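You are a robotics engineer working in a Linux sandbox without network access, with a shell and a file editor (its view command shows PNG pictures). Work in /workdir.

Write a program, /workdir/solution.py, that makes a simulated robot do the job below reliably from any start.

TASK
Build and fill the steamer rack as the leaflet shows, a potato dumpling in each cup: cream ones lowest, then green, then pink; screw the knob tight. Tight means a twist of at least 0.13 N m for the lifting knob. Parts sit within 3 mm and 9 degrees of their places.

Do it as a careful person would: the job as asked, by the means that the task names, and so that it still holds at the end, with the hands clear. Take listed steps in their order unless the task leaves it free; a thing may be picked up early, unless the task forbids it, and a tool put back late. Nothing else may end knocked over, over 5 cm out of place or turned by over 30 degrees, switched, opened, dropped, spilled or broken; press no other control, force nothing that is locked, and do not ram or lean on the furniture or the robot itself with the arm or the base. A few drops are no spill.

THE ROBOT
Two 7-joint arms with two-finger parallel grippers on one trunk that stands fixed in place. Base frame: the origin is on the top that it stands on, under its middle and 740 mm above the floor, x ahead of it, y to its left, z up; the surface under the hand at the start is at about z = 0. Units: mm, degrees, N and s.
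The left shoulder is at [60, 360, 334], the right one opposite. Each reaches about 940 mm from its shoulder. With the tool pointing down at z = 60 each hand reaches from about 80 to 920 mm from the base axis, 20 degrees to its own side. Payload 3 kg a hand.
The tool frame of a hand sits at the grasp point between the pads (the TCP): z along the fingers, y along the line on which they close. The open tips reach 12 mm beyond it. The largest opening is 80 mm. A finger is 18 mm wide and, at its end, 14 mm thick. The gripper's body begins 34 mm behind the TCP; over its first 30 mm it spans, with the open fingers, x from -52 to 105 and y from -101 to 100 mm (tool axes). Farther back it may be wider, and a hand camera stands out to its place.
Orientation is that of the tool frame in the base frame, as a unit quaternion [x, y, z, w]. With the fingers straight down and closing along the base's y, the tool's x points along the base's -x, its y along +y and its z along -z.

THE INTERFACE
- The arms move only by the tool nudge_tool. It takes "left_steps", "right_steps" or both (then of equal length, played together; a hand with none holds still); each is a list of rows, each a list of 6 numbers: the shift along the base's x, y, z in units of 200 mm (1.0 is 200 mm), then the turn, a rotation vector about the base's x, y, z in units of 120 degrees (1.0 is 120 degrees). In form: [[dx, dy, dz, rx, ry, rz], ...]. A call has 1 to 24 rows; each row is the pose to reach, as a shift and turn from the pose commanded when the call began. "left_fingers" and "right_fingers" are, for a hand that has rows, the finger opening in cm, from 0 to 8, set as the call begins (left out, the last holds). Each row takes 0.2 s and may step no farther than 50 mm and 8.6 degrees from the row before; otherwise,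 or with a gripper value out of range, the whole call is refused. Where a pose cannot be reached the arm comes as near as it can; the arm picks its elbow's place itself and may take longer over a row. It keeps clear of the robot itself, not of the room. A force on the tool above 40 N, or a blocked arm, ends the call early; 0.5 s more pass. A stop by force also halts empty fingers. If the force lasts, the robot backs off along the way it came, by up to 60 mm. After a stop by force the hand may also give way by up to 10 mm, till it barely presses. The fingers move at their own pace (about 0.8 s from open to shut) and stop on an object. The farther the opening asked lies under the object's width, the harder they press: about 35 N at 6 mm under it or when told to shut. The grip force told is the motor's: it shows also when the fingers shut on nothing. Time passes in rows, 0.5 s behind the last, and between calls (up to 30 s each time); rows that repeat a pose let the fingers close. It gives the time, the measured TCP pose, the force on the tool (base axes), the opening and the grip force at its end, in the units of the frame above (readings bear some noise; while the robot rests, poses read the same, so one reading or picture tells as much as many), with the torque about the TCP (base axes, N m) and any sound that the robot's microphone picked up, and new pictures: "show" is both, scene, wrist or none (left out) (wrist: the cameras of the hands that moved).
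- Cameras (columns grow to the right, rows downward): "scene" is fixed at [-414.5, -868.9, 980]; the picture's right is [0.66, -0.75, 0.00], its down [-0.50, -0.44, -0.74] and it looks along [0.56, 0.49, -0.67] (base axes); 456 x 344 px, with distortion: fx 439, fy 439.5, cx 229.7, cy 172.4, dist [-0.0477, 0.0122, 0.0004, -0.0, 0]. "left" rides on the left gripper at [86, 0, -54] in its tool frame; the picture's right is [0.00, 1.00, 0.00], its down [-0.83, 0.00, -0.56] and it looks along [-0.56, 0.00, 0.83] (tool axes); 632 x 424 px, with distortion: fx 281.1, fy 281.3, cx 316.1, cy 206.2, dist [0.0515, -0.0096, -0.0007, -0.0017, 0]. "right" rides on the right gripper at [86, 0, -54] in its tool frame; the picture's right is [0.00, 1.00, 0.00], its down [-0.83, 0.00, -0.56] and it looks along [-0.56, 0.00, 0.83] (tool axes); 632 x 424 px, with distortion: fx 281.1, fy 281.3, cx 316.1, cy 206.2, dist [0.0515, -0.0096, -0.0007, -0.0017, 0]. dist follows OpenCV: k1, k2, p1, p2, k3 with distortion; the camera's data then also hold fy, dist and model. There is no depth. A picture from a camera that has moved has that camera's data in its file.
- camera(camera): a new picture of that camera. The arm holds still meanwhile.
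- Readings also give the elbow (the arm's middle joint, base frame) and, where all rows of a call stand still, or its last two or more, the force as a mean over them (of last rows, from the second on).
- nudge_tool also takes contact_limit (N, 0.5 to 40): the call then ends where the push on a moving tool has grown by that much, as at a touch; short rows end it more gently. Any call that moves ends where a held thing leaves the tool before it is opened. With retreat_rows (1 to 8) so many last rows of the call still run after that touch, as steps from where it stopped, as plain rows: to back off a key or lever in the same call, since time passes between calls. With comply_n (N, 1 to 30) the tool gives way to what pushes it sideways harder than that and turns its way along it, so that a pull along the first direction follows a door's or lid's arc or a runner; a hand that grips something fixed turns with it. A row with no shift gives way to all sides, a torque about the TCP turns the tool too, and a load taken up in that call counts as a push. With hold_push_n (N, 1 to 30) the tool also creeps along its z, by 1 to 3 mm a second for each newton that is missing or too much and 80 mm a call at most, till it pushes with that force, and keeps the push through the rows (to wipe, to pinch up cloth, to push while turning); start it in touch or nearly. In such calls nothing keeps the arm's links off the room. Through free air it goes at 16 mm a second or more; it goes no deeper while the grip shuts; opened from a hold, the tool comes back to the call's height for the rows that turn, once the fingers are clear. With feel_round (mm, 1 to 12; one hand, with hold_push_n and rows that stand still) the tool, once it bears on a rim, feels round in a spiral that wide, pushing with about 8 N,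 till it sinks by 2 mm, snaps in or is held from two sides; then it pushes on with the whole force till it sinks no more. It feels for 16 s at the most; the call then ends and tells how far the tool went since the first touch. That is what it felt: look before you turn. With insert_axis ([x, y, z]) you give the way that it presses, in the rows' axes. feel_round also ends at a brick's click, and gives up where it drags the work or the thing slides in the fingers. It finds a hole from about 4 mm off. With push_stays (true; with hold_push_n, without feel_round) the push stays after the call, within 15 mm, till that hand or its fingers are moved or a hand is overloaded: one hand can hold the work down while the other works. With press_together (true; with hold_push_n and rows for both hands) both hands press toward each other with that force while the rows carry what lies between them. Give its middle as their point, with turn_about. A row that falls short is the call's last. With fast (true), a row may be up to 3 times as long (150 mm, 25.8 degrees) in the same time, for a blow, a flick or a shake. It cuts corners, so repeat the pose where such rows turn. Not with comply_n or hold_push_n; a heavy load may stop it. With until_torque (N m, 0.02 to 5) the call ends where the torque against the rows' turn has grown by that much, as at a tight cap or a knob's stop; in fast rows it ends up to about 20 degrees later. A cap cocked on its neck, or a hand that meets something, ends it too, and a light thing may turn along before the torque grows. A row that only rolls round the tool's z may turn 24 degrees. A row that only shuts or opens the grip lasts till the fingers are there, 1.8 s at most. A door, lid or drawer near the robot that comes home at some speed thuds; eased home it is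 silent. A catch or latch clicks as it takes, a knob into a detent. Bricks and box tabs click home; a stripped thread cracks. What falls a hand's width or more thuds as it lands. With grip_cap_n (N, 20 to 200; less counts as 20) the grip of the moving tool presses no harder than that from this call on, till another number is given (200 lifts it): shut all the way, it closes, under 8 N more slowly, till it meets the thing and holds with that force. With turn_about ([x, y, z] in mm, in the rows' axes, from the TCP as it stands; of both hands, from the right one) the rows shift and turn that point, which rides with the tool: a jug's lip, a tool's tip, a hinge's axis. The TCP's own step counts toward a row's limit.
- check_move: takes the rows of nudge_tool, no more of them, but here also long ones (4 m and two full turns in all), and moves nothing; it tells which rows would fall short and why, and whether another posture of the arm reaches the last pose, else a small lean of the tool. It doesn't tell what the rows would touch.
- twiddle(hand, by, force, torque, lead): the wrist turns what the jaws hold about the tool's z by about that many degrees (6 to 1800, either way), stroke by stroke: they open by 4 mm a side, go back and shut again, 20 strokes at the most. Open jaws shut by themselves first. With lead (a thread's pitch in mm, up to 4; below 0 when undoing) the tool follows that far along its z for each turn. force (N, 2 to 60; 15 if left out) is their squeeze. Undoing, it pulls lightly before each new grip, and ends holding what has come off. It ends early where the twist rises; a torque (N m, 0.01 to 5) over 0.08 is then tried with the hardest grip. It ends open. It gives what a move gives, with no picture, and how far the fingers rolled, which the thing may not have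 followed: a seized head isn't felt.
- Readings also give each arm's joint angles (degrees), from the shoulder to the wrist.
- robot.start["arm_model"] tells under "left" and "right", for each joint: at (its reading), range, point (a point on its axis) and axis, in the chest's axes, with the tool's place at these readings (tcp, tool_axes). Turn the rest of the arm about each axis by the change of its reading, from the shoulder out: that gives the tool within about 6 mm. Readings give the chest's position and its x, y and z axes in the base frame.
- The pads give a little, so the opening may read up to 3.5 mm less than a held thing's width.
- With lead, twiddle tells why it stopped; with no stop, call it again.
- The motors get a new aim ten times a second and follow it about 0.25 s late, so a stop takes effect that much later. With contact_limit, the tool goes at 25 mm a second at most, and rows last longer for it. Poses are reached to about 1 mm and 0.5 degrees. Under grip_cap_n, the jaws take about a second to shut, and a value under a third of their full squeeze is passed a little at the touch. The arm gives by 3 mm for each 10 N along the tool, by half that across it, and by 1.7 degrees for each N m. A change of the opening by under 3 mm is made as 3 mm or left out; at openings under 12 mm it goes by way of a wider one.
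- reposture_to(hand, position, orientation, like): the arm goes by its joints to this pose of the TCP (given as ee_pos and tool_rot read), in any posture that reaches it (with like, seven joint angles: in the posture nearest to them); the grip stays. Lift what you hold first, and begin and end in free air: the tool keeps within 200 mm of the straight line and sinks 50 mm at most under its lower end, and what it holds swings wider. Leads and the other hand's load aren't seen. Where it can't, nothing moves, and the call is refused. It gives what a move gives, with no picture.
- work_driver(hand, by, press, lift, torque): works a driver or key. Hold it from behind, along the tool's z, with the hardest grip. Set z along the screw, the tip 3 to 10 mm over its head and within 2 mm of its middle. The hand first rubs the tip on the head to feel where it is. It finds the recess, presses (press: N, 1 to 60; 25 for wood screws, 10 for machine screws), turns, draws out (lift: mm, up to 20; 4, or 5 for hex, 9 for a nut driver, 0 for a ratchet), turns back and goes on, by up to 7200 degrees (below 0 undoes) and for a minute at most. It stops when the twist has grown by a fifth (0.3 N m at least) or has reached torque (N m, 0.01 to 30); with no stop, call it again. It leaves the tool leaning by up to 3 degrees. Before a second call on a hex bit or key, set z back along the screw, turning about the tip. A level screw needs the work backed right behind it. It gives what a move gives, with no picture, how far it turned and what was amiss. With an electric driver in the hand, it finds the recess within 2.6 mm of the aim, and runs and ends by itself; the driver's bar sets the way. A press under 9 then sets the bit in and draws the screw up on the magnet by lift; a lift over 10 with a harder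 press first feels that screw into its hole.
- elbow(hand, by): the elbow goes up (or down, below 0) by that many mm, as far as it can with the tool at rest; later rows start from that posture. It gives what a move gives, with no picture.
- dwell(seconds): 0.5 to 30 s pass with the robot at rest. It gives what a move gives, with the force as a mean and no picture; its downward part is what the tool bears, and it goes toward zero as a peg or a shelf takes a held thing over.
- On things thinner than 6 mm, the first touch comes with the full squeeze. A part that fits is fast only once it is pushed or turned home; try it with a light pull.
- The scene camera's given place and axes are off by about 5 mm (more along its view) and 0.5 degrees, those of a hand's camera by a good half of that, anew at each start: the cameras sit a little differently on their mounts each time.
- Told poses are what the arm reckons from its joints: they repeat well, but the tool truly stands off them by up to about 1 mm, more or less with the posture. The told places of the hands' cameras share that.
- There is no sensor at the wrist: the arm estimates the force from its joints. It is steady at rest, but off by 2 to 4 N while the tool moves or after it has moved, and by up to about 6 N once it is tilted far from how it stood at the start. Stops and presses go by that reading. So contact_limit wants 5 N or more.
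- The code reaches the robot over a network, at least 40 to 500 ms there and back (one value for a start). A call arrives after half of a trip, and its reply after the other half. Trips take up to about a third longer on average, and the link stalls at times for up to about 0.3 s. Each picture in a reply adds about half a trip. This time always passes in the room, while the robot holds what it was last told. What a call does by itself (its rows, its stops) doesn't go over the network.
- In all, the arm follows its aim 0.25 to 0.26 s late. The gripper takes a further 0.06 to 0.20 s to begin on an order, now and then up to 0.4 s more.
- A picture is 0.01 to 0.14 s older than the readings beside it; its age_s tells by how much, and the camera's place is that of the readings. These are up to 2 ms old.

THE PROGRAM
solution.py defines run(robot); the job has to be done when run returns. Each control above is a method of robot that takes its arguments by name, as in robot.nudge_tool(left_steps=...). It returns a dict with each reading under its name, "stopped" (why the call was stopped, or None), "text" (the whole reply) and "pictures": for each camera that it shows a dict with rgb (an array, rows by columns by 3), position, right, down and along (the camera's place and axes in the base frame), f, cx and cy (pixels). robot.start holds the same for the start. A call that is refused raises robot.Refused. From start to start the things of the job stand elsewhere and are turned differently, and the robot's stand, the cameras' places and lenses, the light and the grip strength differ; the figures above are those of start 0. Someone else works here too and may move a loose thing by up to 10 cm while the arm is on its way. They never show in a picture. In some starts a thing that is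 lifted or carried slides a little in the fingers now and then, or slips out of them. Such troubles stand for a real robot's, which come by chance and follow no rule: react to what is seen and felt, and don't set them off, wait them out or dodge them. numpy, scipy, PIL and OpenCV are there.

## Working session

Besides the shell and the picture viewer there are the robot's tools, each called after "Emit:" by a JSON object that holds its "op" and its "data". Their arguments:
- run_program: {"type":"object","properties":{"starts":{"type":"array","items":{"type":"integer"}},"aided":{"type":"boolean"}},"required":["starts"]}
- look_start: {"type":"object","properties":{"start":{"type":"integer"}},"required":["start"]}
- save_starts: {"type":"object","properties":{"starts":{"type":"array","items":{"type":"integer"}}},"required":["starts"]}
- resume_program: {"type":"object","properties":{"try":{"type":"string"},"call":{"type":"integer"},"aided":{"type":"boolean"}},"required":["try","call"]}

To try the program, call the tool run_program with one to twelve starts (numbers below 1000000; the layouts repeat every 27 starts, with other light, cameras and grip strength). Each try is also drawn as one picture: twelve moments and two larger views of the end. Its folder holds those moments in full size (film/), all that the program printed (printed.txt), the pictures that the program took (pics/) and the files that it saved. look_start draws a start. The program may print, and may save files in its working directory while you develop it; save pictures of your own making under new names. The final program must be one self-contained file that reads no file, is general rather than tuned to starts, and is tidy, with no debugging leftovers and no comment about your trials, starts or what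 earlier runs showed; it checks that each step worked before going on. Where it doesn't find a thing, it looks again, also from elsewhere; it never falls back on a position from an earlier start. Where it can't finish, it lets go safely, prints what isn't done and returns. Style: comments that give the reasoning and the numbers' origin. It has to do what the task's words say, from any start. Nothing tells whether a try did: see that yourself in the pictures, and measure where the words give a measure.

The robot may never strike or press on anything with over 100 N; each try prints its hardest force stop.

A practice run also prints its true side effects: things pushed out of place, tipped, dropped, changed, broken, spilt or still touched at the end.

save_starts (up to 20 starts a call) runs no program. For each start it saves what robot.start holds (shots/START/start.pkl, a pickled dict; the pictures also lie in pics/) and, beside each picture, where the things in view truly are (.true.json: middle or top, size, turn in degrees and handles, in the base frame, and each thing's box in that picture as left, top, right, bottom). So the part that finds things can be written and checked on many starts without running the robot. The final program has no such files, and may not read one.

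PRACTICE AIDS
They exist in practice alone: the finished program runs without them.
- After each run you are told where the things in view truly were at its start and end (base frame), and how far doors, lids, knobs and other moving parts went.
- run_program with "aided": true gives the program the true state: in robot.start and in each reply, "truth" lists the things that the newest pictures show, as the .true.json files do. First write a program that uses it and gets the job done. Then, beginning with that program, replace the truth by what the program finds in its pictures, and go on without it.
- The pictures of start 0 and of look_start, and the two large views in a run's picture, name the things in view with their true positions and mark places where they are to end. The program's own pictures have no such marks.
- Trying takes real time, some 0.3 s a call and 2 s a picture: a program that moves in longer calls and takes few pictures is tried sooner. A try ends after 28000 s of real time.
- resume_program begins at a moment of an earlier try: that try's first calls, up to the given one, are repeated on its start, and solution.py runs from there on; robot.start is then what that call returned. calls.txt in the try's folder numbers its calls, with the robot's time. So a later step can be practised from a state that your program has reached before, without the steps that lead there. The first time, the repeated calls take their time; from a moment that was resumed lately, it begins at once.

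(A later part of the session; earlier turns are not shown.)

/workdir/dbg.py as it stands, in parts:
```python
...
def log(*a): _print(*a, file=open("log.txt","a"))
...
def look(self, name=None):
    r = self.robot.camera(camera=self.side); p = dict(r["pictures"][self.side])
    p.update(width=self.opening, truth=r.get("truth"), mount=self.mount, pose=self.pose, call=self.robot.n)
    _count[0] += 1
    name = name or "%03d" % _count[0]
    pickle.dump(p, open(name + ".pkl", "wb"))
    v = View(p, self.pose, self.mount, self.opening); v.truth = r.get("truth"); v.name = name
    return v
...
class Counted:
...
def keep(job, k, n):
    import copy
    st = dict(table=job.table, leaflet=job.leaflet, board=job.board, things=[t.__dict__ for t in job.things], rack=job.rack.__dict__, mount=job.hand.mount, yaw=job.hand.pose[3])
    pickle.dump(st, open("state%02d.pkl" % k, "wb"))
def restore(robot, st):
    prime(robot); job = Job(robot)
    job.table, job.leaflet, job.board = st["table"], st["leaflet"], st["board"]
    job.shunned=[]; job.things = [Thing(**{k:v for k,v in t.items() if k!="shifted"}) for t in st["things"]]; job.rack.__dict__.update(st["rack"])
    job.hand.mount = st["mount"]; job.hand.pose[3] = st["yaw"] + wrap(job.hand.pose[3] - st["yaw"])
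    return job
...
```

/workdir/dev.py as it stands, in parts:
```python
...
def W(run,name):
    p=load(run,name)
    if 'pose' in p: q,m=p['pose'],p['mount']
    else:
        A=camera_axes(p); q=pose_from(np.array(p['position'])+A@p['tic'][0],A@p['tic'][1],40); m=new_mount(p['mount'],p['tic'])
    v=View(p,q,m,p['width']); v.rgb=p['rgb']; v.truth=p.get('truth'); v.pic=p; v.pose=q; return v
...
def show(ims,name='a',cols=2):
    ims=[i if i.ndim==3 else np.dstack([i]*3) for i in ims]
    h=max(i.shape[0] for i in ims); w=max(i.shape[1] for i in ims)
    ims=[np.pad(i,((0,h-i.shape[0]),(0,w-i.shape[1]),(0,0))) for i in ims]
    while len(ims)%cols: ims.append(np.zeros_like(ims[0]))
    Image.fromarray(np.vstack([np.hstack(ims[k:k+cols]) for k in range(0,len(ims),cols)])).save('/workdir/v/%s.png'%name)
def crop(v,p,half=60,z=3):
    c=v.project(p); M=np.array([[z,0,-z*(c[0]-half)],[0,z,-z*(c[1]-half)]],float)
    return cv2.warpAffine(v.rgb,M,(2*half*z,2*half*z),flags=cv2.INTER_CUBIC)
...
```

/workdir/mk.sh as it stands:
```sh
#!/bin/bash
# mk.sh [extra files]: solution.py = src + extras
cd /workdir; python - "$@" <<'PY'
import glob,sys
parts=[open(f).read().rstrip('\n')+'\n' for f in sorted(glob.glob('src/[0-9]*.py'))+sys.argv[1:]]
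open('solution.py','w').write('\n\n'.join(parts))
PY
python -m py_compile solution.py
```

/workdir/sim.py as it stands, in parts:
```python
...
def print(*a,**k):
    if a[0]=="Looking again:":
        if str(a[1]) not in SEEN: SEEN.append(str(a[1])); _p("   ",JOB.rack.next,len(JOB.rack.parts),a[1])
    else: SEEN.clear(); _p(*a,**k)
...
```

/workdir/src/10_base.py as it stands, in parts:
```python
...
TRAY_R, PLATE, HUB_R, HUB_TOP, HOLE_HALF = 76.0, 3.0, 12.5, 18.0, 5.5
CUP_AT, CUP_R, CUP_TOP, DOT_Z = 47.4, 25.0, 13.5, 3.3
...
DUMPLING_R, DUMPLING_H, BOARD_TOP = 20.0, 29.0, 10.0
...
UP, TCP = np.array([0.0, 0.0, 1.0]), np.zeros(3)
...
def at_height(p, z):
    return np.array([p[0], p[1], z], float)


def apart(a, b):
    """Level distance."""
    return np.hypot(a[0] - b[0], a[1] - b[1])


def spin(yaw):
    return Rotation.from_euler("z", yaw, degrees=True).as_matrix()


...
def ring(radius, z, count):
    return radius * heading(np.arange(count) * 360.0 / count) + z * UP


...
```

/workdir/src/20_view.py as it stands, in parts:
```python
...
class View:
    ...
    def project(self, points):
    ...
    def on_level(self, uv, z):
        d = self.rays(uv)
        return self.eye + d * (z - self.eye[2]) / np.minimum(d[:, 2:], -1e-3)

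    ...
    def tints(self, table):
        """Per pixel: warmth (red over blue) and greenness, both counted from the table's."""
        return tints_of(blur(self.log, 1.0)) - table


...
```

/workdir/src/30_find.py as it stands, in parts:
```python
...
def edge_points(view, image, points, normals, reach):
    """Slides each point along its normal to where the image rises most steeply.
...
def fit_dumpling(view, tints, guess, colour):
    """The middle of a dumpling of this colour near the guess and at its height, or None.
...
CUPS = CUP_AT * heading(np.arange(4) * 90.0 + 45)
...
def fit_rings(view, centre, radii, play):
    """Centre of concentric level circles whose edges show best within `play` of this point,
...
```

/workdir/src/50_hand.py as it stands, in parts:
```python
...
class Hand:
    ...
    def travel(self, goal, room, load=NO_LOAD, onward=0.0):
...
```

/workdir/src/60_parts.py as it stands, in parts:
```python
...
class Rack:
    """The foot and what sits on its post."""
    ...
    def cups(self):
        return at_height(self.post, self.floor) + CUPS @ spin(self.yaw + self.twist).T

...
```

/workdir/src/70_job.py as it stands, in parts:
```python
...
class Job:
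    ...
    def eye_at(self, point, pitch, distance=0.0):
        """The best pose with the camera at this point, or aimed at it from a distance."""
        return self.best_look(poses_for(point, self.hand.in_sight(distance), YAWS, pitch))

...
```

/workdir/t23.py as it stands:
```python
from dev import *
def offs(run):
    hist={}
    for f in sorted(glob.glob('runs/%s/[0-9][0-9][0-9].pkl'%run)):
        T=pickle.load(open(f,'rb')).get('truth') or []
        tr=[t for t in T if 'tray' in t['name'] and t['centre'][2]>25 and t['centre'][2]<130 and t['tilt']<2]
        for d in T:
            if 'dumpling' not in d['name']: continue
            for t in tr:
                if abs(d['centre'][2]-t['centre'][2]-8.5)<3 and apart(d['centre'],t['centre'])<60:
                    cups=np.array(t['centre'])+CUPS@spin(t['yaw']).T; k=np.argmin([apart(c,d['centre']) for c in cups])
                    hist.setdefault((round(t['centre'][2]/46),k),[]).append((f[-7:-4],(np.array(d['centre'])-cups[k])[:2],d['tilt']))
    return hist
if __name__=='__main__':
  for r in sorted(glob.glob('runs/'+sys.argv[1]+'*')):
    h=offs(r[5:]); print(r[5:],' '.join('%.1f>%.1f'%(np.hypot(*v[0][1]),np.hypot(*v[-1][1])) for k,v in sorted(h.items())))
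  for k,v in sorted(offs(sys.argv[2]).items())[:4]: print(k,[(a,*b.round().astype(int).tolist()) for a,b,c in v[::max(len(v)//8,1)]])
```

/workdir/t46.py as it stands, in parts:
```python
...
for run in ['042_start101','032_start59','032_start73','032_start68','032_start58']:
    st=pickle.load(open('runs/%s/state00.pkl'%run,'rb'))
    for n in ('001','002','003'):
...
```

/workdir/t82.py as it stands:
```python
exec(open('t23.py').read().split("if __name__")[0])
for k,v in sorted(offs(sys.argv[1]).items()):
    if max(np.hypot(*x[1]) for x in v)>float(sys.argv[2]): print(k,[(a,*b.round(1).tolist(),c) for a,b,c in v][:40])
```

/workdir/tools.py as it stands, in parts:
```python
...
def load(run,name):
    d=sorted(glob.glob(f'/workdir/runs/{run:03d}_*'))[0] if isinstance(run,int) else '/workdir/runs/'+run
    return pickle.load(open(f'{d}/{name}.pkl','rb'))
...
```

```bash
cd /workdir && cat t85.py t84.py dev.py dbg.py | cut -c1-220; cat src/60_parts.py
```

```text
exec(open('t84.py').read().split("if __name__")[0])
def rim(v,cup,R=23.0):
    n=ring(1,0,72); c=cup+CUP_TOP*UP
    for reach in (3.0,1.6):
        f,_=edge_points(v,v.light,c+R*n,n,reach)
        if len(f)<18: return None,0,0
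        fit=least_squares(lambda x:np.hypot(*(f[:,:2]-x).T)-R,c[:2],loss='cauchy',f_scale=0.4); c=at_height(fit.x,c[2])
    return c,np.median(fit.fun)+R,np.sum(abs(fit.fun)<0.6)/72
E=[]
for c in list(storeys('04[236]*'))[int(sys.argv[1])::2]:
    rack=c['rack']
    for j in range(4):
        v=W(c['run'],'%03d'%(c['pic']+j))
        if j and not (apart(v.eye,rack.post)<32 and v.eye[2]<330): continue
        tints=v.tints(c['table'])
        for k,cup in enumerate(rack.cups()):
            m=fit_dumpling(v,tints,cup+(DOT_Z+DUMPLING_H/2)*UP,rack.colour); r,R,sh=rim(v,cup)
            if m is None or r is None: continue
            out=heading(bearing(cup-v.eye)); M=np.array([out[:2],[-out[1],out[0]]])
            E.append([*M@((m-r)[:2]-c['true'][k]),R,sh,j>0,rack.floor,apart(cup,v.eye)/(v.eye[2]-rack.floor-15),*(m-r)[:2],*c['true'][k],hash((c['run'],c['pic'],k))%100000])
pickle.dump(E,open('t85_%s.pkl'%sys.argv[1],'wb'))
exec(open('dev.py').read())
def storeys(pattern):
    for d in sorted(glob.glob('runs/'+pattern)):
        run=d[5:]; L=open(d+'/log.txt').read().split('\n')
        marks=[(int(l.split()[1]),l.split()[2],int(l.split()[6])) for l in L if l.startswith('# ') and len(l.split())>7]
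        for a,b in zip(marks,marks[1:]):
            if a[1] in COLOURS and b[1] in ('tray','lid'):
                st=pickle.load(open(d+'/state%02d.pkl'%b[0],'rb')); rack=Rack(); rack.__dict__.update(st['rack'])
                v=W(run,'%03d'%b[2])
                if abs(v.eye[2]-400)>3: continue
                T=v.truth; tr=[t for t in T if 'tray' in t['name'] and abs(t['centre'][2]-9-rack.floor)<3]
                if not tr: continue
                cups=np.array(tr[0]['centre'])+CUPS@spin(tr[0]['yaw']).T; true=[]
                for c in rack.cups():
                    ds=[t for t in T if 'dumpling' in t['name'] and abs(t['centre'][2]-rack.floor-18)<4 and apart(t['centre'],c)<12]
                    true.append((np.array(ds[0]['centre'])-min(cups,key=lambda x:apart(x,c)))[:2] if ds else [np.nan]*2)
                yield dict(run=run,pic=b[2],v=v,rack=rack,table=st['table'],true=np.array(true),dyaw=wrap(tr[0]['yaw']-rack.yaw-rack.twist,90))
if __name__=='__main__':
  E=[]
  for c in storeys('04[236]*'):
    v,rack=c['v'],c['rack']; tints=v.tints(c['table'])
    mid,cl=fit_rings(v,at_height(rack.post,rack.floor+PLATE),(TRAY_R,),3)
    mid2=v.on_level(v.project(mid),rack.floor+PLATE)[0]
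    for k,cup in enumerate(rack.cups()):
        m=fit_dumpling(v,tints,cup+(DOT_Z+DUMPLING_H/2)*UP,rack.colour)
        if m is None: print('none',c['run'],c['pic'],k); continue
        out=heading(bearing(cup-rack.post)); R=np.array([out[:2],[-out[1],out[0]]])
        E.append([*R@((m-cup)[:2]-c['true'][k]),*R@((m-cup-mid2+rack.post)[:2]-c['true'][k]),c['dyaw'],mid[2]-rack.floor-PLATE,rack.floor])
  E=np.array(E); print(len(E)); 
  for f in (24,70,116): print(f,np.nanmean(E[E[:,6]==f],0),np.nanstd(E[E[:,6]==f],0))
  print(np.nanpercentile(np.hypot(E[:,0],E[:,1]),[50,90,99,100]),np.nanpercentile(np.hypot(E[:,2],E[:,3]),[50,90,99,100]),abs(E[:,4]).max())
import glob, pickle, os, sys
from tools import load, save, plane
exec(''.join(open(f).read() for f in sorted(glob.glob('/workdir/src/[0-9]*.py'))))
np.set_printoptions(suppress=True,precision=2,linewidth=170)
def camera_axes(p): return Rotation.from_matrix(np.column_stack([p["right"], p["down"], p["along"]])).as_matrix()
def new_mount(m,tic):
    return np.r_[tic[1].T@(m[:3]-tic[0]),Rotation.from_matrix(tic[1].T@turned(m[3:])).as_rotvec(degrees=True)]
R7=['007_start%d'%s for s in (29,34,39,44,49)]
def u8(a,lo,hi): return (np.clip((np.nan_to_num(a)-lo)/(hi-lo),0,1)*255).astype(np.uint8)
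def W(run,name):
    p=load(run,name)
    if 'pose' in p: q,m=p['pose'],p['mount']
    else:
        A=camera_axes(p); q=pose_from(np.array(p['position'])+A@p['tic'][0],A@p['tic'][1],40); m=new_mount(p['mount'],p['tic'])
    v=View(p,q,m,p['width']); v.rgb=p['rgb']; v.truth=p.get('truth'); v.pic=p; v.pose=q; return v
from PIL import Image
def show(ims,name='a',cols=2):
    ims=[i if i.ndim==3 else np.dstack([i]*3) for i in ims]
    h=max(i.shape[0] for i in ims); w=max(i.shape[1] for i in ims)
    ims=[np.pad(i,((0,h-i.shape[0]),(0,w-i.shape[1]),(0,0))) for i in ims]
    while len(ims)%cols: ims.append(np.zeros_like(ims[0]))
    Image.fromarray(np.vstack([np.hstack(ims[k:k+cols]) for k in range(0,len(ims),cols)])).save('/workdir/v/%s.png'%name)
def crop(v,p,half=60,z=3):
    c=v.project(p); M=np.array([[z,0,-z*(c[0]-half)],[0,z,-z*(c[1]-half)]],float)
    return cv2.warpAffine(v.rgb,M,(2*half*z,2*half*z),flags=cv2.INTER_CUBIC)
say=print
def offline(run,k,pic,yaw=None):
    """A Job without a robot, at state k, with the hand where it took this picture."""
    st=pickle.load(open('/workdir/runs/%s/state%02d.pkl'%(run,k),'rb')); job=Job.__new__(Job)
    job.table,job.leaflet,job.board=st['table'],st['leaflet'],st['board']; job.shunned=[]; job.rack_in_doubt=False; job.hold=None
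    job.things=[Thing(**{k:v for k,v in t.items() if k!="shifted"}) for t in st['things']]; job.rack=Rack(); job.rack.__dict__.update(st['rack'])
    h=job.hand=Hand.__new__(Hand); h.mount=new_mount(st['mount'],st['tic']) if 'tic' in st else st['mount']; v=W(run,pic)
    h.pose=pose_from(v.tcp,v.tool_axes,st['yaw'] if yaw is None else yaw); h.opening=v.pic['width']
    return job

# ---- development only
import pickle
_print=print
def log(*a): _print(*a, file=open("log.txt","a"))
def print(*a): log(*a); _print(*[str(np.round(x,1) if isinstance(x,(float,np.ndarray)) else x)[:90] for x in a])
np.set_printoptions(suppress=True, precision=2, linewidth=200)
_look = Hand.look
_count = [0]
def look(self, name=None):
    r = self.robot.camera(camera=self.side); p = dict(r["pictures"][self.side])
    p.update(width=self.opening, truth=r.get("truth"), mount=self.mount, pose=self.pose, call=self.robot.n)
    _count[0] += 1
    name = name or "%03d" % _count[0]
    pickle.dump(p, open(name + ".pkl", "wb"))
    v = View(p, self.pose, self.mount, self.opening); v.truth = r.get("truth"); v.name = name
    return v
Hand.look = look
def sh(H, tag): print(tag, H.pose, "F", H.force, "w", H.opening, H.grip)
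def truth(v, k): return [t for t in v.truth if k in t["name"]]
def tr(v, *ks):
    for k in ks:
        for t in truth(v, k): print("     T", t["name"], t["centre"], t["yaw"], t["tilt"])
def prime(robot):
    s = dict(robot.dwell(seconds=0.5)); p = robot.camera(camera="right")["pictures"]["right"]
    s["pictures"] = dict(right=p, left=p); robot.start = s
class Counted:
    def __init__(s, robot): s._r = robot; s.n = 0; s.t = 0; s.start = robot.start; s.Refused = robot.Refused
    def __getattr__(s, k):
        f = getattr(s._r, k)
        def g(**a):
            s.n += 1; r = f(**a)
            if isinstance(r, dict) and k != "check_move":
                x = {q: v for q, v in r.items() if not q.startswith(("left", "right", "chest", "stopped in", "stops so", "hardest")) and q not in ("t", "taken", "text", "pictures", "truth", "fingers rolled", "strokes") a
                if x and not (list(x) == ["stopped"] and "contact_limit" in a and "force" in x["stopped"]): log("  !", s.n, k, r.get("t"), str(x)[:260])
                if "t" in r: s.t = r["t"]
                if "right_elbow" in r:
                    s.last = r
                    open("arm.txt", "a").write(" ".join("%.3f" % v for v in [s.n, s.t, *r["right_ee_pos"], *r["right_tool_rot"], *r["right_joint angles"], *r["right_elbow"], r["right_width"], r["right_grasp_force"], *r["
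            elif k == "check_move" and "fall short" in r["text"]: open("refused.txt", "a").write("%d %s\n" % (s.n, r["text"][:700].replace("\n", " ")))
            return r
        return g
def keep(job, k, n):
    import copy
    st = dict(table=job.table, leaflet=job.leaflet, board=job.board, things=[t.__dict__ for t in job.things], rack=job.rack.__dict__, mount=job.hand.mount, yaw=job.hand.pose[3])
    pickle.dump(st, open("state%02d.pkl" % k, "wb"))
def restore(robot, st):
    prime(robot); job = Job(robot)
    job.table, job.leaflet, job.board = st["table"], st["leaflet"], st["board"]
    job.shunned=[]; job.things = [Thing(**{k:v for k,v in t.items() if k!="shifted"}) for t in st["things"]]; job.rack.__dict__.update(st["rack"])
    job.hand.mount = st["mount"]; job.hand.pose[3] = st["yaw"] + wrap(job.hand.pose[3] - st["yaw"])
    return job
def say(*a): log(*[np.round(x,2) if isinstance(x,(float,np.floating)) else {k:round(float(v),1) for k,v in x.items()} if isinstance(x,dict) else x for x in a])
import time
_k=[0]
def mark(job):
    keep(job,_k[0],0); log('#',_k[0],job.rack.next,'call',job.robot.n,'pic',_count[0],'t',job.robot.t,'cpu',int(time.process_time())); _k[0]+=1
_run=run
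def run(robot): _run(Counted(robot))
# ---------------------------------------------------------------- what is where

# Each kind of thing as columns: radius and height.
SHAPES = {"tray": [(TRAY_R, CUP_TOP), (HUB_R, HUB_TOP)], "lid": [(LID_R, PLATE), (HUB_R, LID_TOP)],
          "tube": [(TUBE_R, TUBE_H)], "knob": [(KNOB_R, KNOB_H)],
          **{colour: [(DUMPLING_R, 22), (17, 26), (11, DUMPLING_H)] for colour in COLOURS}}


def body_of(kind):
    """Points on and in a thing, from its middle."""
    half = SHAPES[kind][-1][1] / 2
    outline = PROFILES.get(kind) or [(r, z - half) for r, top in SHAPES[kind] for z in (0, top)]
    return np.vstack([ring(share * radius, z, int(share * radius) + 4)
                      for share in (0.2, 0.6, 1) for radius, z in outline])


class Thing:
    """A loose part: its kind, the point under its middle where it rests, its yaw and its axis.
    The axis of a small thing is None while it is not known whether it has fallen over."""

    def __init__(self, kind, at, yaw=0.0, axis=UP):
        self.kind, self.at, self.yaw, self.axis = kind, at, yaw, axis
        self.shifted = False

    @property
    def upright(self):
        return self.axis is not None and tilt_of(self.axis) < 1

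    @property
    def on_tray(self):
        return self.kind in PROFILES and self.at[2] > BOARD_TOP + 8

    @property
    def axes(self):
        return frame_along(self.axis) @ spin(self.yaw)

    @property
    def middle(self):
        return self.at - (body_of(self.kind) @ self.axes[2]).min() * UP

    def columns(self):
        # However a small thing lies, it is within 22 mm of its middle and under 40 mm high.
        shape = SHAPES[self.kind] if self.upright else [(22, 40)]
        return [[*self.at[:2], radius, self.at[2] + top] for radius, top in shape]


class Rack:
    """The foot and what sits on its post."""

    def __init__(self):
        self.post, self.yaw = None, 0.0
        self.parts = []
        # The top tray: its turn from the post's yaw and which of its cups are filled.
        self.twist, self.filled = 0.0, set()
        self.tight = False

    @property
    def seat(self):
        """The height at which the next part comes to rest."""
        return COLLAR_TOP + sum(SHAPES[kind][-1][1] for kind in self.parts)

    @property
    def floor(self):
        """The height of the top tray's underside."""
        return COLLAR_TOP + STOREY * (self.parts.count("tray") - 1)

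    @property
    def colour(self):
        """The colour that belongs on the top tray."""
        return COLOURS[self.parts.count("tray") - 1]

    @property
    def next(self):
        """The kind of thing that the leaflet asks for next; None when all is done."""
        if self.parts[-1:] == ["tube"] and len(self.filled) < 4:
            return self.colour
        return None if self.tight else (STACK + ["twist"])[len(self.parts)]

    @property
    def rims(self):
        """Radius and height of the disc that is the rack's outline from above, and of the
        next one, which may be on already."""
        rims = {"top": (TRAY_R, self.floor + PLATE) if self.parts else (FOOT_R, FOOT_RIM)}
        return {**rims, "next": (TRAY_R, self.seat + PLATE)} if self.next == "tray" else rims

    def lacks(self, kind):
        """How many things of this kind have yet to go onto the rack."""
        if kind not in COLOURS:
            return STACK.count(kind) - self.parts.count(kind)
        ahead = COLOURS.index(kind) + 1 - self.parts.count("tray")
        return 4 - len(self.filled) if ahead == 0 else 4 * (ahead > 0)

    def stands_well(self, leeway):
        """Whether all four cups can be filled. A cup that points at the shoulder cannot, so
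        a face of the post has to; and nearer than 340 mm the elbow is at its end."""
        return (abs(apart(self.post, SHOULDER) - 380) < 40 * leeway
                and abs(wrap(self.yaw - bearing(self.post - SHOULDER), 90)) < 10 * leeway)

    def cups(self):
        return at_height(self.post, self.floor) + CUPS @ spin(self.yaw + self.twist).T

    def move_to(self, post, yaw):
        self.post, self.yaw = post, self.yaw + wrap(yaw - self.yaw, 90)

    def columns(self, rims=True):
        middle = list(self.post[:2])
        corners = self.post + ring(POST_HALF, 0, 4) @ spin(self.yaw + 45).T
        columns = [middle + [3, POST_TOP], middle + [POST_HALF, POST_SHOULDER + 1],
                   middle + [HUB_R, self.seat], middle + [FOOT_R, FOOT_RIM + 6],
                   *[[*corner[:2], 2.1, POST_SHOULDER + 1] for corner in corners]]
        if self.parts:
            columns.append(middle + [TRAY_R, self.floor + (CUP_TOP if rims else PLATE)])
            for cup in self.cups()[sorted(self.filled)]:
                columns += Thing(COLOURS[0], cup + (PLATE + 1) * UP).columns()
        if "lid" in self.parts:
            columns.append(middle + [LID_R, LID_RIM])
        if "knob" in self.parts:
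            columns.append(middle + [KNOB_R, POST_TOP + KNOB_H])
        return columns


class Hold:
    """How a part sits in the hand: the middle of its underside and its axes in the tool's frame."""

    def __init__(self, thing, tcp, tool_axes, at, axes):
        self.thing = thing
        self.at, self.axes = tool_axes.T @ (at - tcp), tool_axes.T @ axes

    @property
    def middle(self):
        return self.at + self.axes[:, 2] * SHAPES[self.thing.kind][-1][1] / 2

    def seen_from(self, view):
        """The part's place and axes in the room when this picture was taken."""
        return view.tcp + view.tool_axes @ self.at, view.tool_axes @ self.axes

    def carry(self, point, part_yaw, yaw_near):
        """The hand's pose that has the part level at this point and yaw."""
        axes = spin(part_yaw) @ self.axes.T
        return pose_from(point - axes @ self.at, axes, yaw_near)

    def poses(self, point, part_yaws):
        """All such poses, also those that differ by a full turn of the wrist."""
        poses = np.array([self.carry(point, part_yaw, near) for part_yaw in part_yaws
                          for near in (0, 110)])
        return np.unique(poses.round(3), axis=0)

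    def points(self):
        return body_of(self.thing.kind) @ self.axes.T + self.middle


def name_of(kind):
    return kind + " dumpling" if kind in COLOURS else kind.replace("twist", "knob's tightening")
```

```bash
cd /workdir && cat src/40_room.py; sed -n 285,328p src/30_find.py; cat res.sh lg.sh t81.py
```

```text
# ---------------------------------------------------------------- the arm in the room

def finger_boxes(opening):
    """Both fingers as boxes (low and high corner) in the tool's frame: tip, slant, root."""
    boxes = []
    for x, y0, y1, z0, z1 in ((9, 0, 15, -7, 12), (10, 8, 21, -16, -7), (10.5, 11, 27, -36, -16)):
        for side in (1, -1):
            ys = sorted([side * (opening / 2 + y0), side * (opening / 2 + y1)])
            boxes.append([[-x, ys[0], z0], [x, ys[1], z1]])
    return np.array(boxes, float)


def box_corners(low, high):
    return np.where(np.indices((2, 2, 2)).reshape(3, -1).T, high, low)


def prism(outline, y0, y1, step):
    """Points on the mantle of a prism along the tool's y with this outline in x and z."""
    corners = np.array(outline, float)
    rim = np.vstack([np.linspace(a, b, int(np.linalg.norm(b - a) / step) + 1, endpoint=False)
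                     for a, b in zip(corners, np.roll(corners, -1, 0))])
    return np.array([[x, y, z] for x, z in rim
                     for y in np.linspace(y0, y1, int((y1 - y0) / step) + 2)])


# The hand's body in the tool's frame, measured in pictures of it.
HAND_BODY = np.vstack([
    prism([(23, -34), (32, -60), (32, -75), (-32, -75), (-32, -60), (-23, -34)], -101, 101, 7),
    prism([(33, -85), (33, -160), (-33, -160), (-33, -85)], -95, 95, 12),
    prism([(-25, -44), (-25, -84), (-52, -84), (-52, -44)], -16, 16, 7),
    prism([(73, -63), (91.5, -50), (104.5, -69), (86, -82)], -13, 13, 6),
    prism([(31, -84), (73, -66), (80, -76), (31, -94)], -6, 6, 7),
    *[ring(46, z, 36) for z in range(-107, -170, -10)]])


def depth_below(points, pitch):
    """How far these points of the tool's frame reach below the TCP at this pitch."""
    return -(points @ axes_of(pose(UP, 0, pitch))[2]).min()


def hand_points(opening):
    fingers = [prism([(low[0], low[2]), (high[0], low[2]), (high[0], high[2]), (low[0], high[2])],
                     low[1], high[1], 6.5) for low, high in finger_boxes(opening)]
    return np.vstack(fingers + [HAND_BODY])


SHOULDER = np.array([60.0, -360.0, 334.0])
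LAST_JOINT = np.radians(np.arange(-204, 115, 4.0))


def posture(poses):
    """For each pose: degrees left to the nearest joint limit, the elbow, the wrist, and the
    wrist's axis towards the forearm's side piece.

    The links' lengths and the limits are those of robot.start["arm_model"]. For each angle
    of the last joint the rest follows in closed form; the arm likes its elbow high."""
    def dot(a, b):
        return (a * b).sum(-1)

    x, y, z = (axes_of(poses)[:, None, :, k] for k in range(3))
    crank = np.sin(LAST_JOINT)[:, None] * y - np.cos(LAST_JOINT)[:, None] * x
    wrist = poses[:, None, :3] - 207 * z - 88 * crank
    span = wrist - SHOULDER
    a, b = 316 * 384 - 82.5 ** 2, 82.5 * (316 + 384)
    with np.errstate(invalid="ignore"):
        q4 = np.arctan2(b, a) + np.arccos((dot(span, span) - 316 ** 2 - 384 ** 2 - 2 * 82.5 ** 2)
                                          / (2 * np.hypot(a, b)))
        along = 316 * np.cos(q4) + 82.5 * np.sin(q4) + 384
        aside = 82.5 * np.cos(q4) - 316 * np.sin(q4) - 82.5
        q6 = (np.arctan2(dot(span, crank), dot(span, z)) % (2 * np.pi)
              - np.arccos(along / np.hypot(dot(span, z), dot(span, crank))))
        forearm = np.cos(q6)[..., None] * z + np.sin(q6)[..., None] * crank
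        offset = (span - along[..., None] * forearm) / aside[..., None]
        q2 = np.arccos(np.cos(q4) * forearm[..., 2] - np.sin(q4) * offset[..., 2])
        q5 = np.arccos(np.clip(dot(np.cross(forearm, offset), np.cross(crank, z)), -1, 1))
    q2, q4, q5, q6 = np.degrees([q2, q4, q5, q6])
    slack = np.nan_to_num(np.min([99 - q2, 174 - q4, 164 - q5, q6 + 33, 179 - q6], 0), nan=-90)
    elbow = np.nan_to_num(wrist - 384 * forearm + 82.5 * offset)
    rows, best = np.arange(len(poses)), (elbow[..., 2] + 40 * np.minimum(slack, 6)).argmax(1)
    # A limit that is only avoided by swinging the elbow far down counts as reached.
    sunk = elbow[..., 2].max(1) - elbow[rows, best, 2]
    # With the hand bent back past the forearm's line, the wrist may flip to its other side.
    straight = (np.nan_to_num(q6[rows, best]) + 12) / 2
    spare = np.min([slack[rows, best], (110 - sunk) / 10, straight], 0)
    # The last joint's range, as a yaw from the direction in which the arm reaches.
    turn = poses[:, 3] - bearing(poses[:, :3] - SHOULDER)
    return (np.min([spare, turn + 115, 195 - turn], 0), elbow[rows, best], wrist[rows, best],
            np.cross(crank, z)[rows, best])


class Room:
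    """What the arm has to miss: upright columns (x, y, radius, top), the leaning leaflet and
    the back wall. As nothing overhangs, a clear pose can be reached and left straight from above."""

    def __init__(self, columns, leaflet, shunned=()):
        # The bases of both arms, and the foot and the pole of the mast between them.
        robot = [[60, -360, 85, 400], [60, 360, 95, 700], [0, 0, 85, 125], [-10, 0, 30, 900]]
        self.columns = np.array([*robot, *columns], float)
        self.leaflet, self.shunned = leaflet, shunned

    def gap(self, points, enough, own_base=True):
        """Each point's distance from the nearest obstacle but the table, up to `enough`."""
        gap = np.minimum(BACK_WALL - points[:, 0], float(enough))
        low, high = points.min(0) - enough, points.max(0) + enough
        for x, y, radius, top in self.columns[0 if own_base else 1:]:
            if top > low[2] and low[0] - radius < x < high[0] + radius \
                    and low[1] - radius < y < high[1] + radius:
                side, over = np.hypot(points[:, 0] - x, points[:, 1] - y) - radius, points[:, 2] - top
                gap = np.minimum(gap, np.where((side > 0) & (over > 0), np.hypot(side, over),
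                                               np.maximum(side, over)))
        if self.leaflet is not None:
            # It leans back by 30 degrees or more and is under 300 mm high.
            middle, back, half = self.leaflet
            behind, along = (points - middle) @ back, (points - middle) @ np.cross(UP, back)
            gap = np.minimum(gap, np.max([0.5 * points[:, 2] - 0.87 * behind, abs(along) - half,
                                          points[:, 2] - 300], 0))
        return gap

    def outlines(self):
        """Each obstacle as points round it, as far as it lies under a surveying camera."""
        for x, y, radius, top in self.columns:
            yield np.vstack([ring(radius + 2, z, 24) for z in (0, min(top, 250))]) + [x, y, 0]
        if self.leaflet is not None:
            middle, back, half = self.leaflet
            yield np.array([middle + behind * back + side * (half + 6) * np.cross(UP, back) + z * UP
                            for behind, z in ((-6, 0), (150, 260), (250, 0)) for side in (1, -1)])

    def clearance(self, poses, points, enough=12.0):
        """For each pose, the least gap of these points of the tool's frame and of the forearm;
        far below zero where the arm does not reach."""
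        out = np.full(len(poses), -99.0)
        if not len(poses):
            return out
        spare, elbows, wrists, sides = posture(poses)
        for k in np.flatnonzero(spare > 0.5):
            axes = axes_of(poses[k])
            # Wrist and forearm as balls of 62 mm; the side piece stands out to 130 mm.
            neck = poses[k, :3] - np.outer([190, 230], axes[:, 2])
            forearm = np.linspace(wrists[k], elbows[k], 9)[:5]
            links = np.vstack([neck, forearm, forearm + 35 * sides[k], forearm + 70 * sides[k]])
            # Where the wrist is sideways is less sure than where the hand is, so its gap counts less.
            arm = (self.gap(links, 62 + 4 * enough, own_base=False).min() - 62) / 4
            out[k] = min(arm, links[:, 2].min() - 62,
                         self.gap(points @ axes.T + poses[k, :3], enough).min())
        return out


YAWS = np.arange(-170, 270, 5.0)


def poses_for(point, held, yaws, pitch):
    """The poses at these yaws that bring the tool frame's point `held` to `point`."""
    poses = np.array([pose(point, yaw, pitch) for yaw in yaws])
    poses[:, :3] -= axes_of(poses) @ held
    return poses


def margins_of(poses, room, points, rise, enough=12.0):
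    """Each pose's margin: the lesser of the clearance in mm and the degrees that the joints
    have to spare, there and up to `rise` above it. And the sum of the two."""
    spare = np.min([posture(lifted(poses, dz))[0] for dz in np.linspace(0, rise, 4)], 0)
    clearance = np.full(len(poses), -99.0)
    clearance[spare > 0] = room.clearance(poses[spare > 0], points, enough)
    margin = np.minimum(clearance, spare)
    # A pose like one that has failed is tried again only where nothing else will do.
    for failed in room.shunned:
        alike = (abs(poses - failed) < [20, 20, 70, 18, 8, 20]).all(1)
        margin[alike] = np.minimum(margin[alike], 2.1 + margin[alike] / 100)
    return margin, clearance + spare


def best_of(poses, room, points, rise, enough=12.0):
    """The pose with the widest margin, and that margin."""
    margin, both = margins_of(poses, room, points, rise, enough)
    turn = poses[:, 3] - bearing(poses[:, :3] - SHOULDER)
    best = np.argmax(margin + both / 8 - abs(turn - 30) / 150)
    return poses[best], margin[best]
def fit_neck(view, guess):
    """Middle of the knob's underside, from the arc of its round, black neck that faces
    a slanting camera; or None."""
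    normals = heading(bearing(view.eye - guess) + np.linspace(-32, 32, 17))
    found, _ = edge_points(view, view.grey, guess + NECK_R * normals, normals, 6.0)
    if len(found) < 11:
        return None
    fit = least_squares(lambda x: np.hypot(*(found[:, :2] - x).T) - NECK_R, guess[:2],
                        loss="cauchy", f_scale=0.2)
    middle = at_height(fit.x, guess[2])
    inside, outside = (np.median(look_up(view.grey, view.project(middle + r * normals)))
                       for r in (NECK_R - 2, NECK_R + 3))
    return middle if np.median(abs(fit.fun)) < 0.3 and outside - inside > 0.25 else None


def knob_gap(view, post):
    """How far the knob stands above its seat, or None if there is none on the stud. Seen from
    the side, its black head overhangs the neck and stands out against the bright lid."""
    offsets = np.outer([1, -1], np.linspace(13, 15, 5)).reshape(-1, 1)
    seated = at_height(post, KNOB_SEAT + 7.5) + offsets * heading(bearing(view.eye - post) + 90)
    found, _ = edge_points(view, view.grey, seated + 3 * UP, np.tile(-UP, (10, 1)), 10.0)
    if len(found) < 8:
        return None
    above, below = (np.median(look_up(view.grey, view.project(found + dz * UP))) for dz in (4, -4))
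    say('   gap', found[:, 2] - seated[0, 2], below - above)
    return found[:, 2].mean() - seated[0, 2] if below - above > 0.5 else None


def find_leaflet(views, table):
    """Middle, backward direction and half width of the leaflet's lower edge, or None.
    It is the first long stretch of paper that is met on the way out from the robot."""
    step, middle = 3.0, np.array([500.0, -200.0, 0.0])
    flats = [view.flat(not_table(view, table), middle, 480, step) for view in views]
    votes, points = np.array([flat for flat, _ in flats]), flats[0][1]
    paper = np.nansum(votes, 0) > 0.99 * np.isfinite(votes).sum(0)
    unseen = np.isnan(votes).all(0)
    # No part is as much as 200 mm long.
    wide = cv2.morphologyEx((paper | unseen).astype(np.uint8), cv2.MORPH_OPEN,
                            np.ones((9, int(200 / step))), borderValue=0) & paper
    wide[(points[..., 0] < middle[0]) | (points[..., 0] > BACK_WALL - 30)] = 0
    columns = np.flatnonzero(wide.any(0))
    edge = points[wide.argmax(0)[columns], columns]
    best = None
    for angle in np.arange(-30, 30.1, 0.5) if len(edge) else ():
#!/bin/bash
# res.sh RUN K TROUBLES STEPS CALL [extra]: dev build that resumes at state K of RUN and does so many marks
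cd /workdir; cat > ex_res.py <<EOT
_mark=mark
class Enough(Exception): pass
def mark(job):
    _mark(job)
    if _k[0]>$4: raise Enough
def run(robot):
    robot=Counted(robot); robot.n=$5
    job=restore(robot,pickle.load(open('/workdir/runs/$1/state%02d.pkl'%$2,'rb'))); job.ready=True; job.troubles=$3
    try: job.work()
    except Enough: pass
    job.withdraw()
EOT
./mk.sh dbg.py $6 ex_res.py
#!/bin/bash
# lg.sh RUN [width]: condensed log
f=runs/$1/log.txt; [ -f $f ] || f=runs/$1/printed.txt
grep -v "{'taken'\|{\"right joints\|{\"left joints" $f | sed "s/; the commanded pose.*//; s/  */ /g" | cut -c1-${2:-150}
exec(open('t23.py').read().split("if __name__")[0])
for r in sorted(glob.glob('runs/'+sys.argv[1]+'*')):
    h=offs(r[5:]); o=sorted([(np.hypot(*v[-1][1]),v[-1][2]) for v in h.values()])[::-1]
    print(r[5:],len(o),'worst',' '.join('%.1f'%x[0] for x in o[:3]),'tilts',sorted(min(x[1],180-x[1]) for x in o)[-2:],'flipped',sum(x[1]>90 for x in o))
```

```bash
cd /workdir && python t82.py 046_start143 2.8 2>&1 | cut -c1-250 | head -12; python t82.py 043_start111 2.8 2>&1 | cut -c1-250 | head; grep "^#\|Looking" runs/046_start143/log.txt | cut -c1-100 | head -40; grep "^#\|Looking" runs/043_start111/log.txt | cut -c1-100 | head -14
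```

```text
(1, np.int64(2)) [('048', 0.3, -0.2, 0), ('049', 0.3, -0.2, 0), ('050', 0.3, -0.2, 0), ('051', 3.3, 0.8, 0), ('052', 3.3, 0.8, 0), ('053', 3.3, 0.8, 0), ('054', 3.3, 0.8, 0), ('055', 3.3, 0.8, 0), ('056', 3.3, 0.8, 0), ('057', 3.3, 0.8, 0), ('058', 3
(1, np.int64(0)) [('044', -0.8, 1.5, 0), ('045', -0.8, 1.5, 0), ('046', -0.8, 1.5, 0), ('047', 2.4, -3.2, 0), ('048', 2.4, -3.2, 0), ('049', 2.4, -3.2, 0), ('050', 2.4, -3.2, 0), ('051', 2.4, -3.2, 0), ('052', 2.4, -3.2, 0), ('053', 2.4, -3.2, 0), ('
(1, np.int64(2)) [('039', -0.2, 0.5, 0), ('040', -0.2, 0.5, 0), ('041', -0.2, 0.5, 0), ('042', -0.2, 0.5, 0), ('043', -0.2, 0.5, 0), ('044', -0.2, 0.5, 0), ('045', -0.2, 0.5, 0), ('046', -0.2, 0.5, 0), ('047', 0.6, 3.2, 0), ('048', 0.6, 3.2, 0), ('04
(3, np.int64(0)) [('129', -0.8, -0.6, 0), ('130', -0.8, -0.6, 0), ('131', -0.8, -0.6, 0), ('132', -0.8, -0.6, 0), ('133', -0.8, -0.6, 0), ('134', -0.8, -0.6, 0), ('135', -0.8, -0.6, 0), ('136', -0.8, -0.6, 0), ('137', -0.8, -0.6, 0), ('138', -0.8, -0
(3, np.int64(3)) [('139', 0.4, 0.8, 0), ('140', 0.4, 0.8, 0), ('141', 0.4, 0.8, 0), ('142', 0.4, 0.8, 0), ('143', 0.4, 0.8, 0), ('144', 0.4, 0.8, 0), ('145', 0.4, 0.8, 0), ('146', 0.4, 0.8, 0), ('147', 0.4, 0.8, 0), ('148', 0.4, 0.8, 0), ('149', 0.4,
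# 0 tray call 30 pic 9 t 45.9 cpu 8
# 1 tray call 63 pic 16 t 102.5 cpu 12
# 2 tray call 95 pic 19 t 168.8 cpu 16
# 3 tube call 152 pic 32 t 263.0 cpu 25
# 4 cream call 179 pic 38 t 313.5 cpu 28
# 5 cream call 213 pic 43 t 376.1 cpu 34
# 6 cream call 239 pic 48 t 424.9 cpu 39
Looking again: the cream dumpling is not in the fingers as it was
# 7 cream call 257 pic 51 t 462.5 cpu 42
# 8 cream call 280 pic 59 t 490.3 cpu 47
# 9 cream call 327 pic 70 t 578.0 cpu 56
# 10 tray call 357 pic 76 t 628.7 cpu 58
# 11 tube call 406 pic 86 t 703.0 cpu 61
Looking again: a move was cut short: stopped in row 5 (right hand): the held thing left the tool; th
# 12 tube call 415 pic 87 t 720.5 cpu 62
# 13 tube call 443 pic 95 t 759.0 cpu 69
# 14 green call 492 pic 107 t 863.7 cpu 85
# 15 green call 521 pic 112 t 917.8 cpu 92
# 16 green call 546 pic 117 t 964.5 cpu 97
# 17 green call 573 pic 122 t 1013.8 cpu 101
# 18 tray call 601 pic 128 t 1062.5 cpu 105
# 19 tube call 645 pic 138 t 1131.3 cpu 109
Looking again: a move was cut short: stopped in row 5 (right hand): the held thing left the tool; th
# 20 tube call 657 pic 139 t 1152.6 cpu 110
# 21 tube call 682 pic 147 t 1185.8 cpu 116
# 22 pink call 740 pic 159 t 1298.1 cpu 128
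# 23 pink call 776 pic 164 t 1367.5 cpu 135
# 24 pink call 801 pic 169 t 1413.5 cpu 141
# 25 pink call 828 pic 174 t 1460.3 cpu 145
# 26 lid call 858 pic 180 t 1512.4 cpu 148
Looking again: a move was cut short: stopped in row 6 (right hand): the held thing left the tool; th
# 27 lid call 881 pic 185 t 1544.4 cpu 150
# 28 lid call 906 pic 193 t 1577.1 cpu 155
# 29 knob call 952 pic 205 t 1654.9 cpu 159
# 30 twist call 982 pic 210 t 1711.4 cpu 162
# 0 tray call 29 pic 9 t 38.9 cpu 9
# 1 tray call 48 pic 13 t 64.0 cpu 11
# 2 tube call 136 pic 28 t 195.6 cpu 18
# 3 cream call 170 pic 34 t 248.4 cpu 21
# 4 cream call 198 pic 39 t 296.2 cpu 26
# 5 cream call 225 pic 44 t 339.3 cpu 31
Looking again: the cream dumpling is not in the fingers as it was
# 6 cream call 242 pic 47 t 367.8 cpu 34
# 7 cream call 265 pic 55 t 393.7 cpu 40
# 8 cream call 309 pic 60 t 460.6 cpu 43
# 9 tray call 337 pic 66 t 505.4 cpu 47
# 10 tube call 398 pic 77 t 592.4 cpu 51
# 11 green call 427 pic 83 t 639.3 cpu 53
# 12 green call 463 pic 88 t 698.6 cpu 59
```

```bash
cd /workdir && cat > ex26.py <<'E'
def run(robot):
    robot=Counted(robot); robot.n=CALL
    job=restore(robot,pickle.load(open('/workdir/runs/%s/state%02d.pkl'%(RUN,K),'rb'))); job.ready=True
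    keep(job,0,0)
    for z in (310,270,240):
        for cup,c in enumerate(job.rack.cups()):
            try:
                job.travel(job.eye_at(at_height(c,z),-34)); v=job.hand.look('%d_%d'%(z,cup)); log(z,cup,job.hand.pose)
            except Trouble as t: log(z,cup,t)
E
echo "RUN,K,CALL='046_start143',10,357" > ex_p.py; ./mk.sh dbg.py ex_p.py ex26.py
```

```text
(no output)
```

Emit:
{"op": "resume_program", "data": {"try": "046_start143", "call": 357, "aided": true}}

```text
start 143: the program ran to its end; ended at 671 s after 38 calls; force stops 0; side effects: none; picture: runs/051_start143/film.png
truly, at the start (base frame, mm): steamer foot middle [343.0, -200.0, 94.0], turned -98.0 degrees; plain dumpling middle [202.0, -554.0, 25.0], turned -110.0 degrees; plain dumpling middle [337.0, -602.0, 25.0], turned -110.0 degrees; plain dumpling middle [270.0, -578.0, 25.0], turned -110.0 degrees; plain dumpling middle [248.0, -426.0, 25.0], turned -110.0 degrees; steamer tray middle [275.0, -20.0, 9.0], turned -82.0 degrees; spacer tube middle [191.0, -141.0, 14.0], turned -116.0 degrees; spinach dumpling middle [360.0, -538.0, 25.0], turned -110.0 degrees; spinach dumpling middle [406.0, -410.0, 25.0], turned -110.0 degrees; spinach dumpling middle [225.0, -490.0, 25.0], turned -110.0 degrees; spinach dumpling middle [293.0, -514.0, 25.0], turned -110.0 degrees; steamer tray middle [460.0, -10.0, 9.0], turned -104.0 degrees; spacer tube middle [192.0, -208.0, 14.0], turned -99.0 degrees; beet dumpling middle [316.0, -450.0, 25.0], turned -110.0 degrees; beet dumpling middle [383.0, -474.0, 25.0], turned -110.0 degrees; beet dumpling middle [271.0, -362.0, 25.0], turned -110.0 degrees
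truly, at the end (base frame, mm): steamer foot middle [354.0, -178.0, 94.0], turned -58.0 degrees; plain dumpling middle [344.0, -225.0, 42.0], turned -120.0 degrees; plain dumpling middle [368.0, -130.0, 42.0], turned 30.0 degrees; plain dumpling middle [307.0, -167.0, 42.0], turned 172.0 degrees; plain dumpling middle [400.0, -189.0, 42.0], turned -106.0 degrees; steamer tray middle [354.0, -177.0, 33.0], turned -148.0 degrees; spacer tube middle [191.0, -141.0, 14.0], turned -116.0 degrees; spinach dumpling middle [360.0, -538.0, 25.0], turned -110.0 degrees; spinach dumpling middle [406.0, -410.0, 25.0], turned -110.0 degrees; spinach dumpling middle [225.0, -490.0, 25.0], turned -110.0 degrees; spinach dumpling middle [293.0, -514.0, 25.0], turned -110.0 degrees; steamer tray middle [460.0, -10.0, 9.0], turned -104.0 degrees; spacer tube middle [192.0, -208.0, 14.0], turned -99.0 degrees; beet dumpling middle [316.0, -450.0, 25.0], turned -110.0 degrees; beet dumpling middle [383.0, -474.0, 25.0], turned -110.0 degrees; beet dumpling middle [271.0, -362.0, 25.0], turned -110.0 degrees
```

```bash
cd /workdir && cat runs/051_start143/log.txt | cut -c1-120 | head -14; cat > t87.py <<'E'
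exec(open('dev.py').read())
def rim(v,cup,R=23.0):
    n=ring(1,0,72); c=cup+CUP_TOP*UP
    for reach in (3.0,1.6):
        f,_=edge_points(v,v.light,c+R*n,n,reach)
        if len(f)<18: return None,0,0
        fit=least_squares(lambda x:np.hypot(*(f[:,:2]-x).T)-R,c[:2],loss='cauchy',f_scale=0.4); c=at_height(fit.x,c[2])
    return c,np.median(fit.fun)+R,np.sum(abs(fit.fun)<0.6)/72
run=sys.argv[1]; st=pickle.load(open('runs/%s/state00.pkl'%run,'rb')); rack=Rack(); rack.__dict__.update(st['rack']); ims=[]
for z in (310,270,240):
    for k,cup in enumerate(rack.cups()):
        if not os.path.exists('runs/%s/%d_%d.pkl'%(run,z,k)): continue
        v=W(run,'%d_%d'%(z,k)); T=v.truth
        tr=[t for t in T if 'tray' in t['name'] and abs(t['centre'][2]-9-rack.floor)<3]
        ds=[t for t in T if 'dumpling' in t['name'] and abs(t['centre'][2]-rack.floor-18)<4 and apart(t['centre'],cup)<12]
        true=None
        if tr and ds:
            cups=np.array(tr[0]['centre'])+CUPS@spin(tr[0]['yaw']).T
            true=(np.array(ds[0]['centre'])-min(cups,key=lambda x:apart(x,cup)))[:2]
        m=fit_dumpling(v,v.tints(st['table']),cup+(DOT_Z+DUMPLING_H/2)*UP,rack.colour); r,R,sh=rim(v,cup)
        mid,cl=fit_rings(v,at_height(rack.post,rack.floor+PLATE),(TRAY_R,),3); mid2=v.on_level(v.project(mid),rack.floor+PLATE)[0]
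        r2,cl2=fit_rings(v,cup+CUP_TOP*UP,(23,25),3); r2=v.on_level(v.project(r2),cup[2]+CUP_TOP)[0]
        print(z,k,'true',true,'abs',(m-cup)[:2],'rim',(m-r)[:2],round(R,2),round(sh,2),'tray',(m-cup-mid2+rack.post)[:2],'rings',(m-r2)[:2],round(cl2,2))
        ims.append(crop(v,cup+15*UP,45,3))
show(ims,cols=4)
E
python t87.py 051_start143
```

```text
310 0 [378.   -93.7  214.8   69.81 -33.79  -0.09]
310 1 [ 321.9  -129.9   214.9    69.64  -34.31   -0.24]
310 2 [ 354.7  -184.4   214.5    75.26  -33.83    0.1 ]
310 3 [ 420.9  -153.8   214.4    60.09  -33.96    0.3 ]
270 0 [378.2  -93.   175.1   70.09 -33.84  -0.27]
270 1 [ 315.7  -127.8   174.4    80.34  -34.27    0.33]
270 2 [ 381.3  -235.6   174.9   -15.42  -33.89   -0.13]
270 3 [ 421.2  -153.2   174.6    59.98  -33.88   -0.06]
240 0 [378.1  -93.4  144.7   69.94 -34.15  -0.11]
240 1 [ 315.7  -128.6   145.1    80.16  -34.11    0.29]
240 2 [ 381.8  -234.2   144.1   -15.11  -33.88   -0.28]
240 3 [ 420.9  -153.2   144.5    59.95  -34.18   -0.16]
310 0 true [3.34 0.81] abs [5.31 0.5 ] rim [4.77 0.62] 23.06 0.64 tray [5.46 0.57] rings [4.64 0.57] 1.6
310 1 true [-0.81 -0.66] abs [ 0.37 -0.36] rim [ 0.05 -0.04] 22.75 0.92 tray [0.33 0.66] rings [0.07 0.06] 1.85
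310 2 true [ 0.66 -1.81] abs [ 1.26 -2.18] rim [ 0.92 -1.98] 22.98 1.0 tray [ 0.96 -2.07] rings [ 0.88 -1.96] 1.77
310 3 true [-0.19 -1.34] abs [ 1.04 -2.17] rim [ 0.59 -1.96] 22.88 1.0 tray [ 0.74 -2.25] rings [ 0.55 -1.87] 1.85
270 0 true [3.34 0.81] abs [5.34 1.05] rim [4.76 0.91] 22.96 0.64 tray [5.49 0.56] rings [4.63 0.83] 1.69
270 1 true [-0.81 -0.66] abs [0.57 0.31] rim [0.15 0.18] 22.72 0.99 tray [0.54 0.64] rings [0.2  0.08] 1.95
270 2 true [ 0.66 -1.81] abs [ 1.43 -2.48] rim [ 1.08 -1.89] 22.86 0.99 tray [ 1.36 -1.7 ] rings [ 0.98 -1.81] 1.97
270 3 true [-0.19 -1.34] abs [ 0.99 -1.97] rim [ 0.45 -1.85] 22.79 1.0 tray [ 0.39 -2.08] rings [ 0.39 -1.75] 1.98
240 0 true [3.34 0.81] abs [5.37 1.36] rim [4.58 0.89] 22.91 0.67 tray [5.44 0.8 ] rings [4.43 0.91] 1.84
240 1 true [-0.81 -0.66] abs [0.48 0.18] rim [0.11 0.2 ] 22.69 0.99 tray [0.45 0.52] rings [ 0.22 -0.  ] 2.04
240 2 true [ 0.66 -1.81] abs [ 1.48 -1.97] rim [ 0.87 -1.83] 22.84 0.99 tray [ 0.88 -1.63] rings [ 0.8  -1.67] 2.05
240 3 true [-0.19 -1.34] abs [ 0.6  -0.04] rim [0.06 0.01] 22.74 0.99 tray [ 0.04 -0.12] rings [0.04 0.18] 2.08
```

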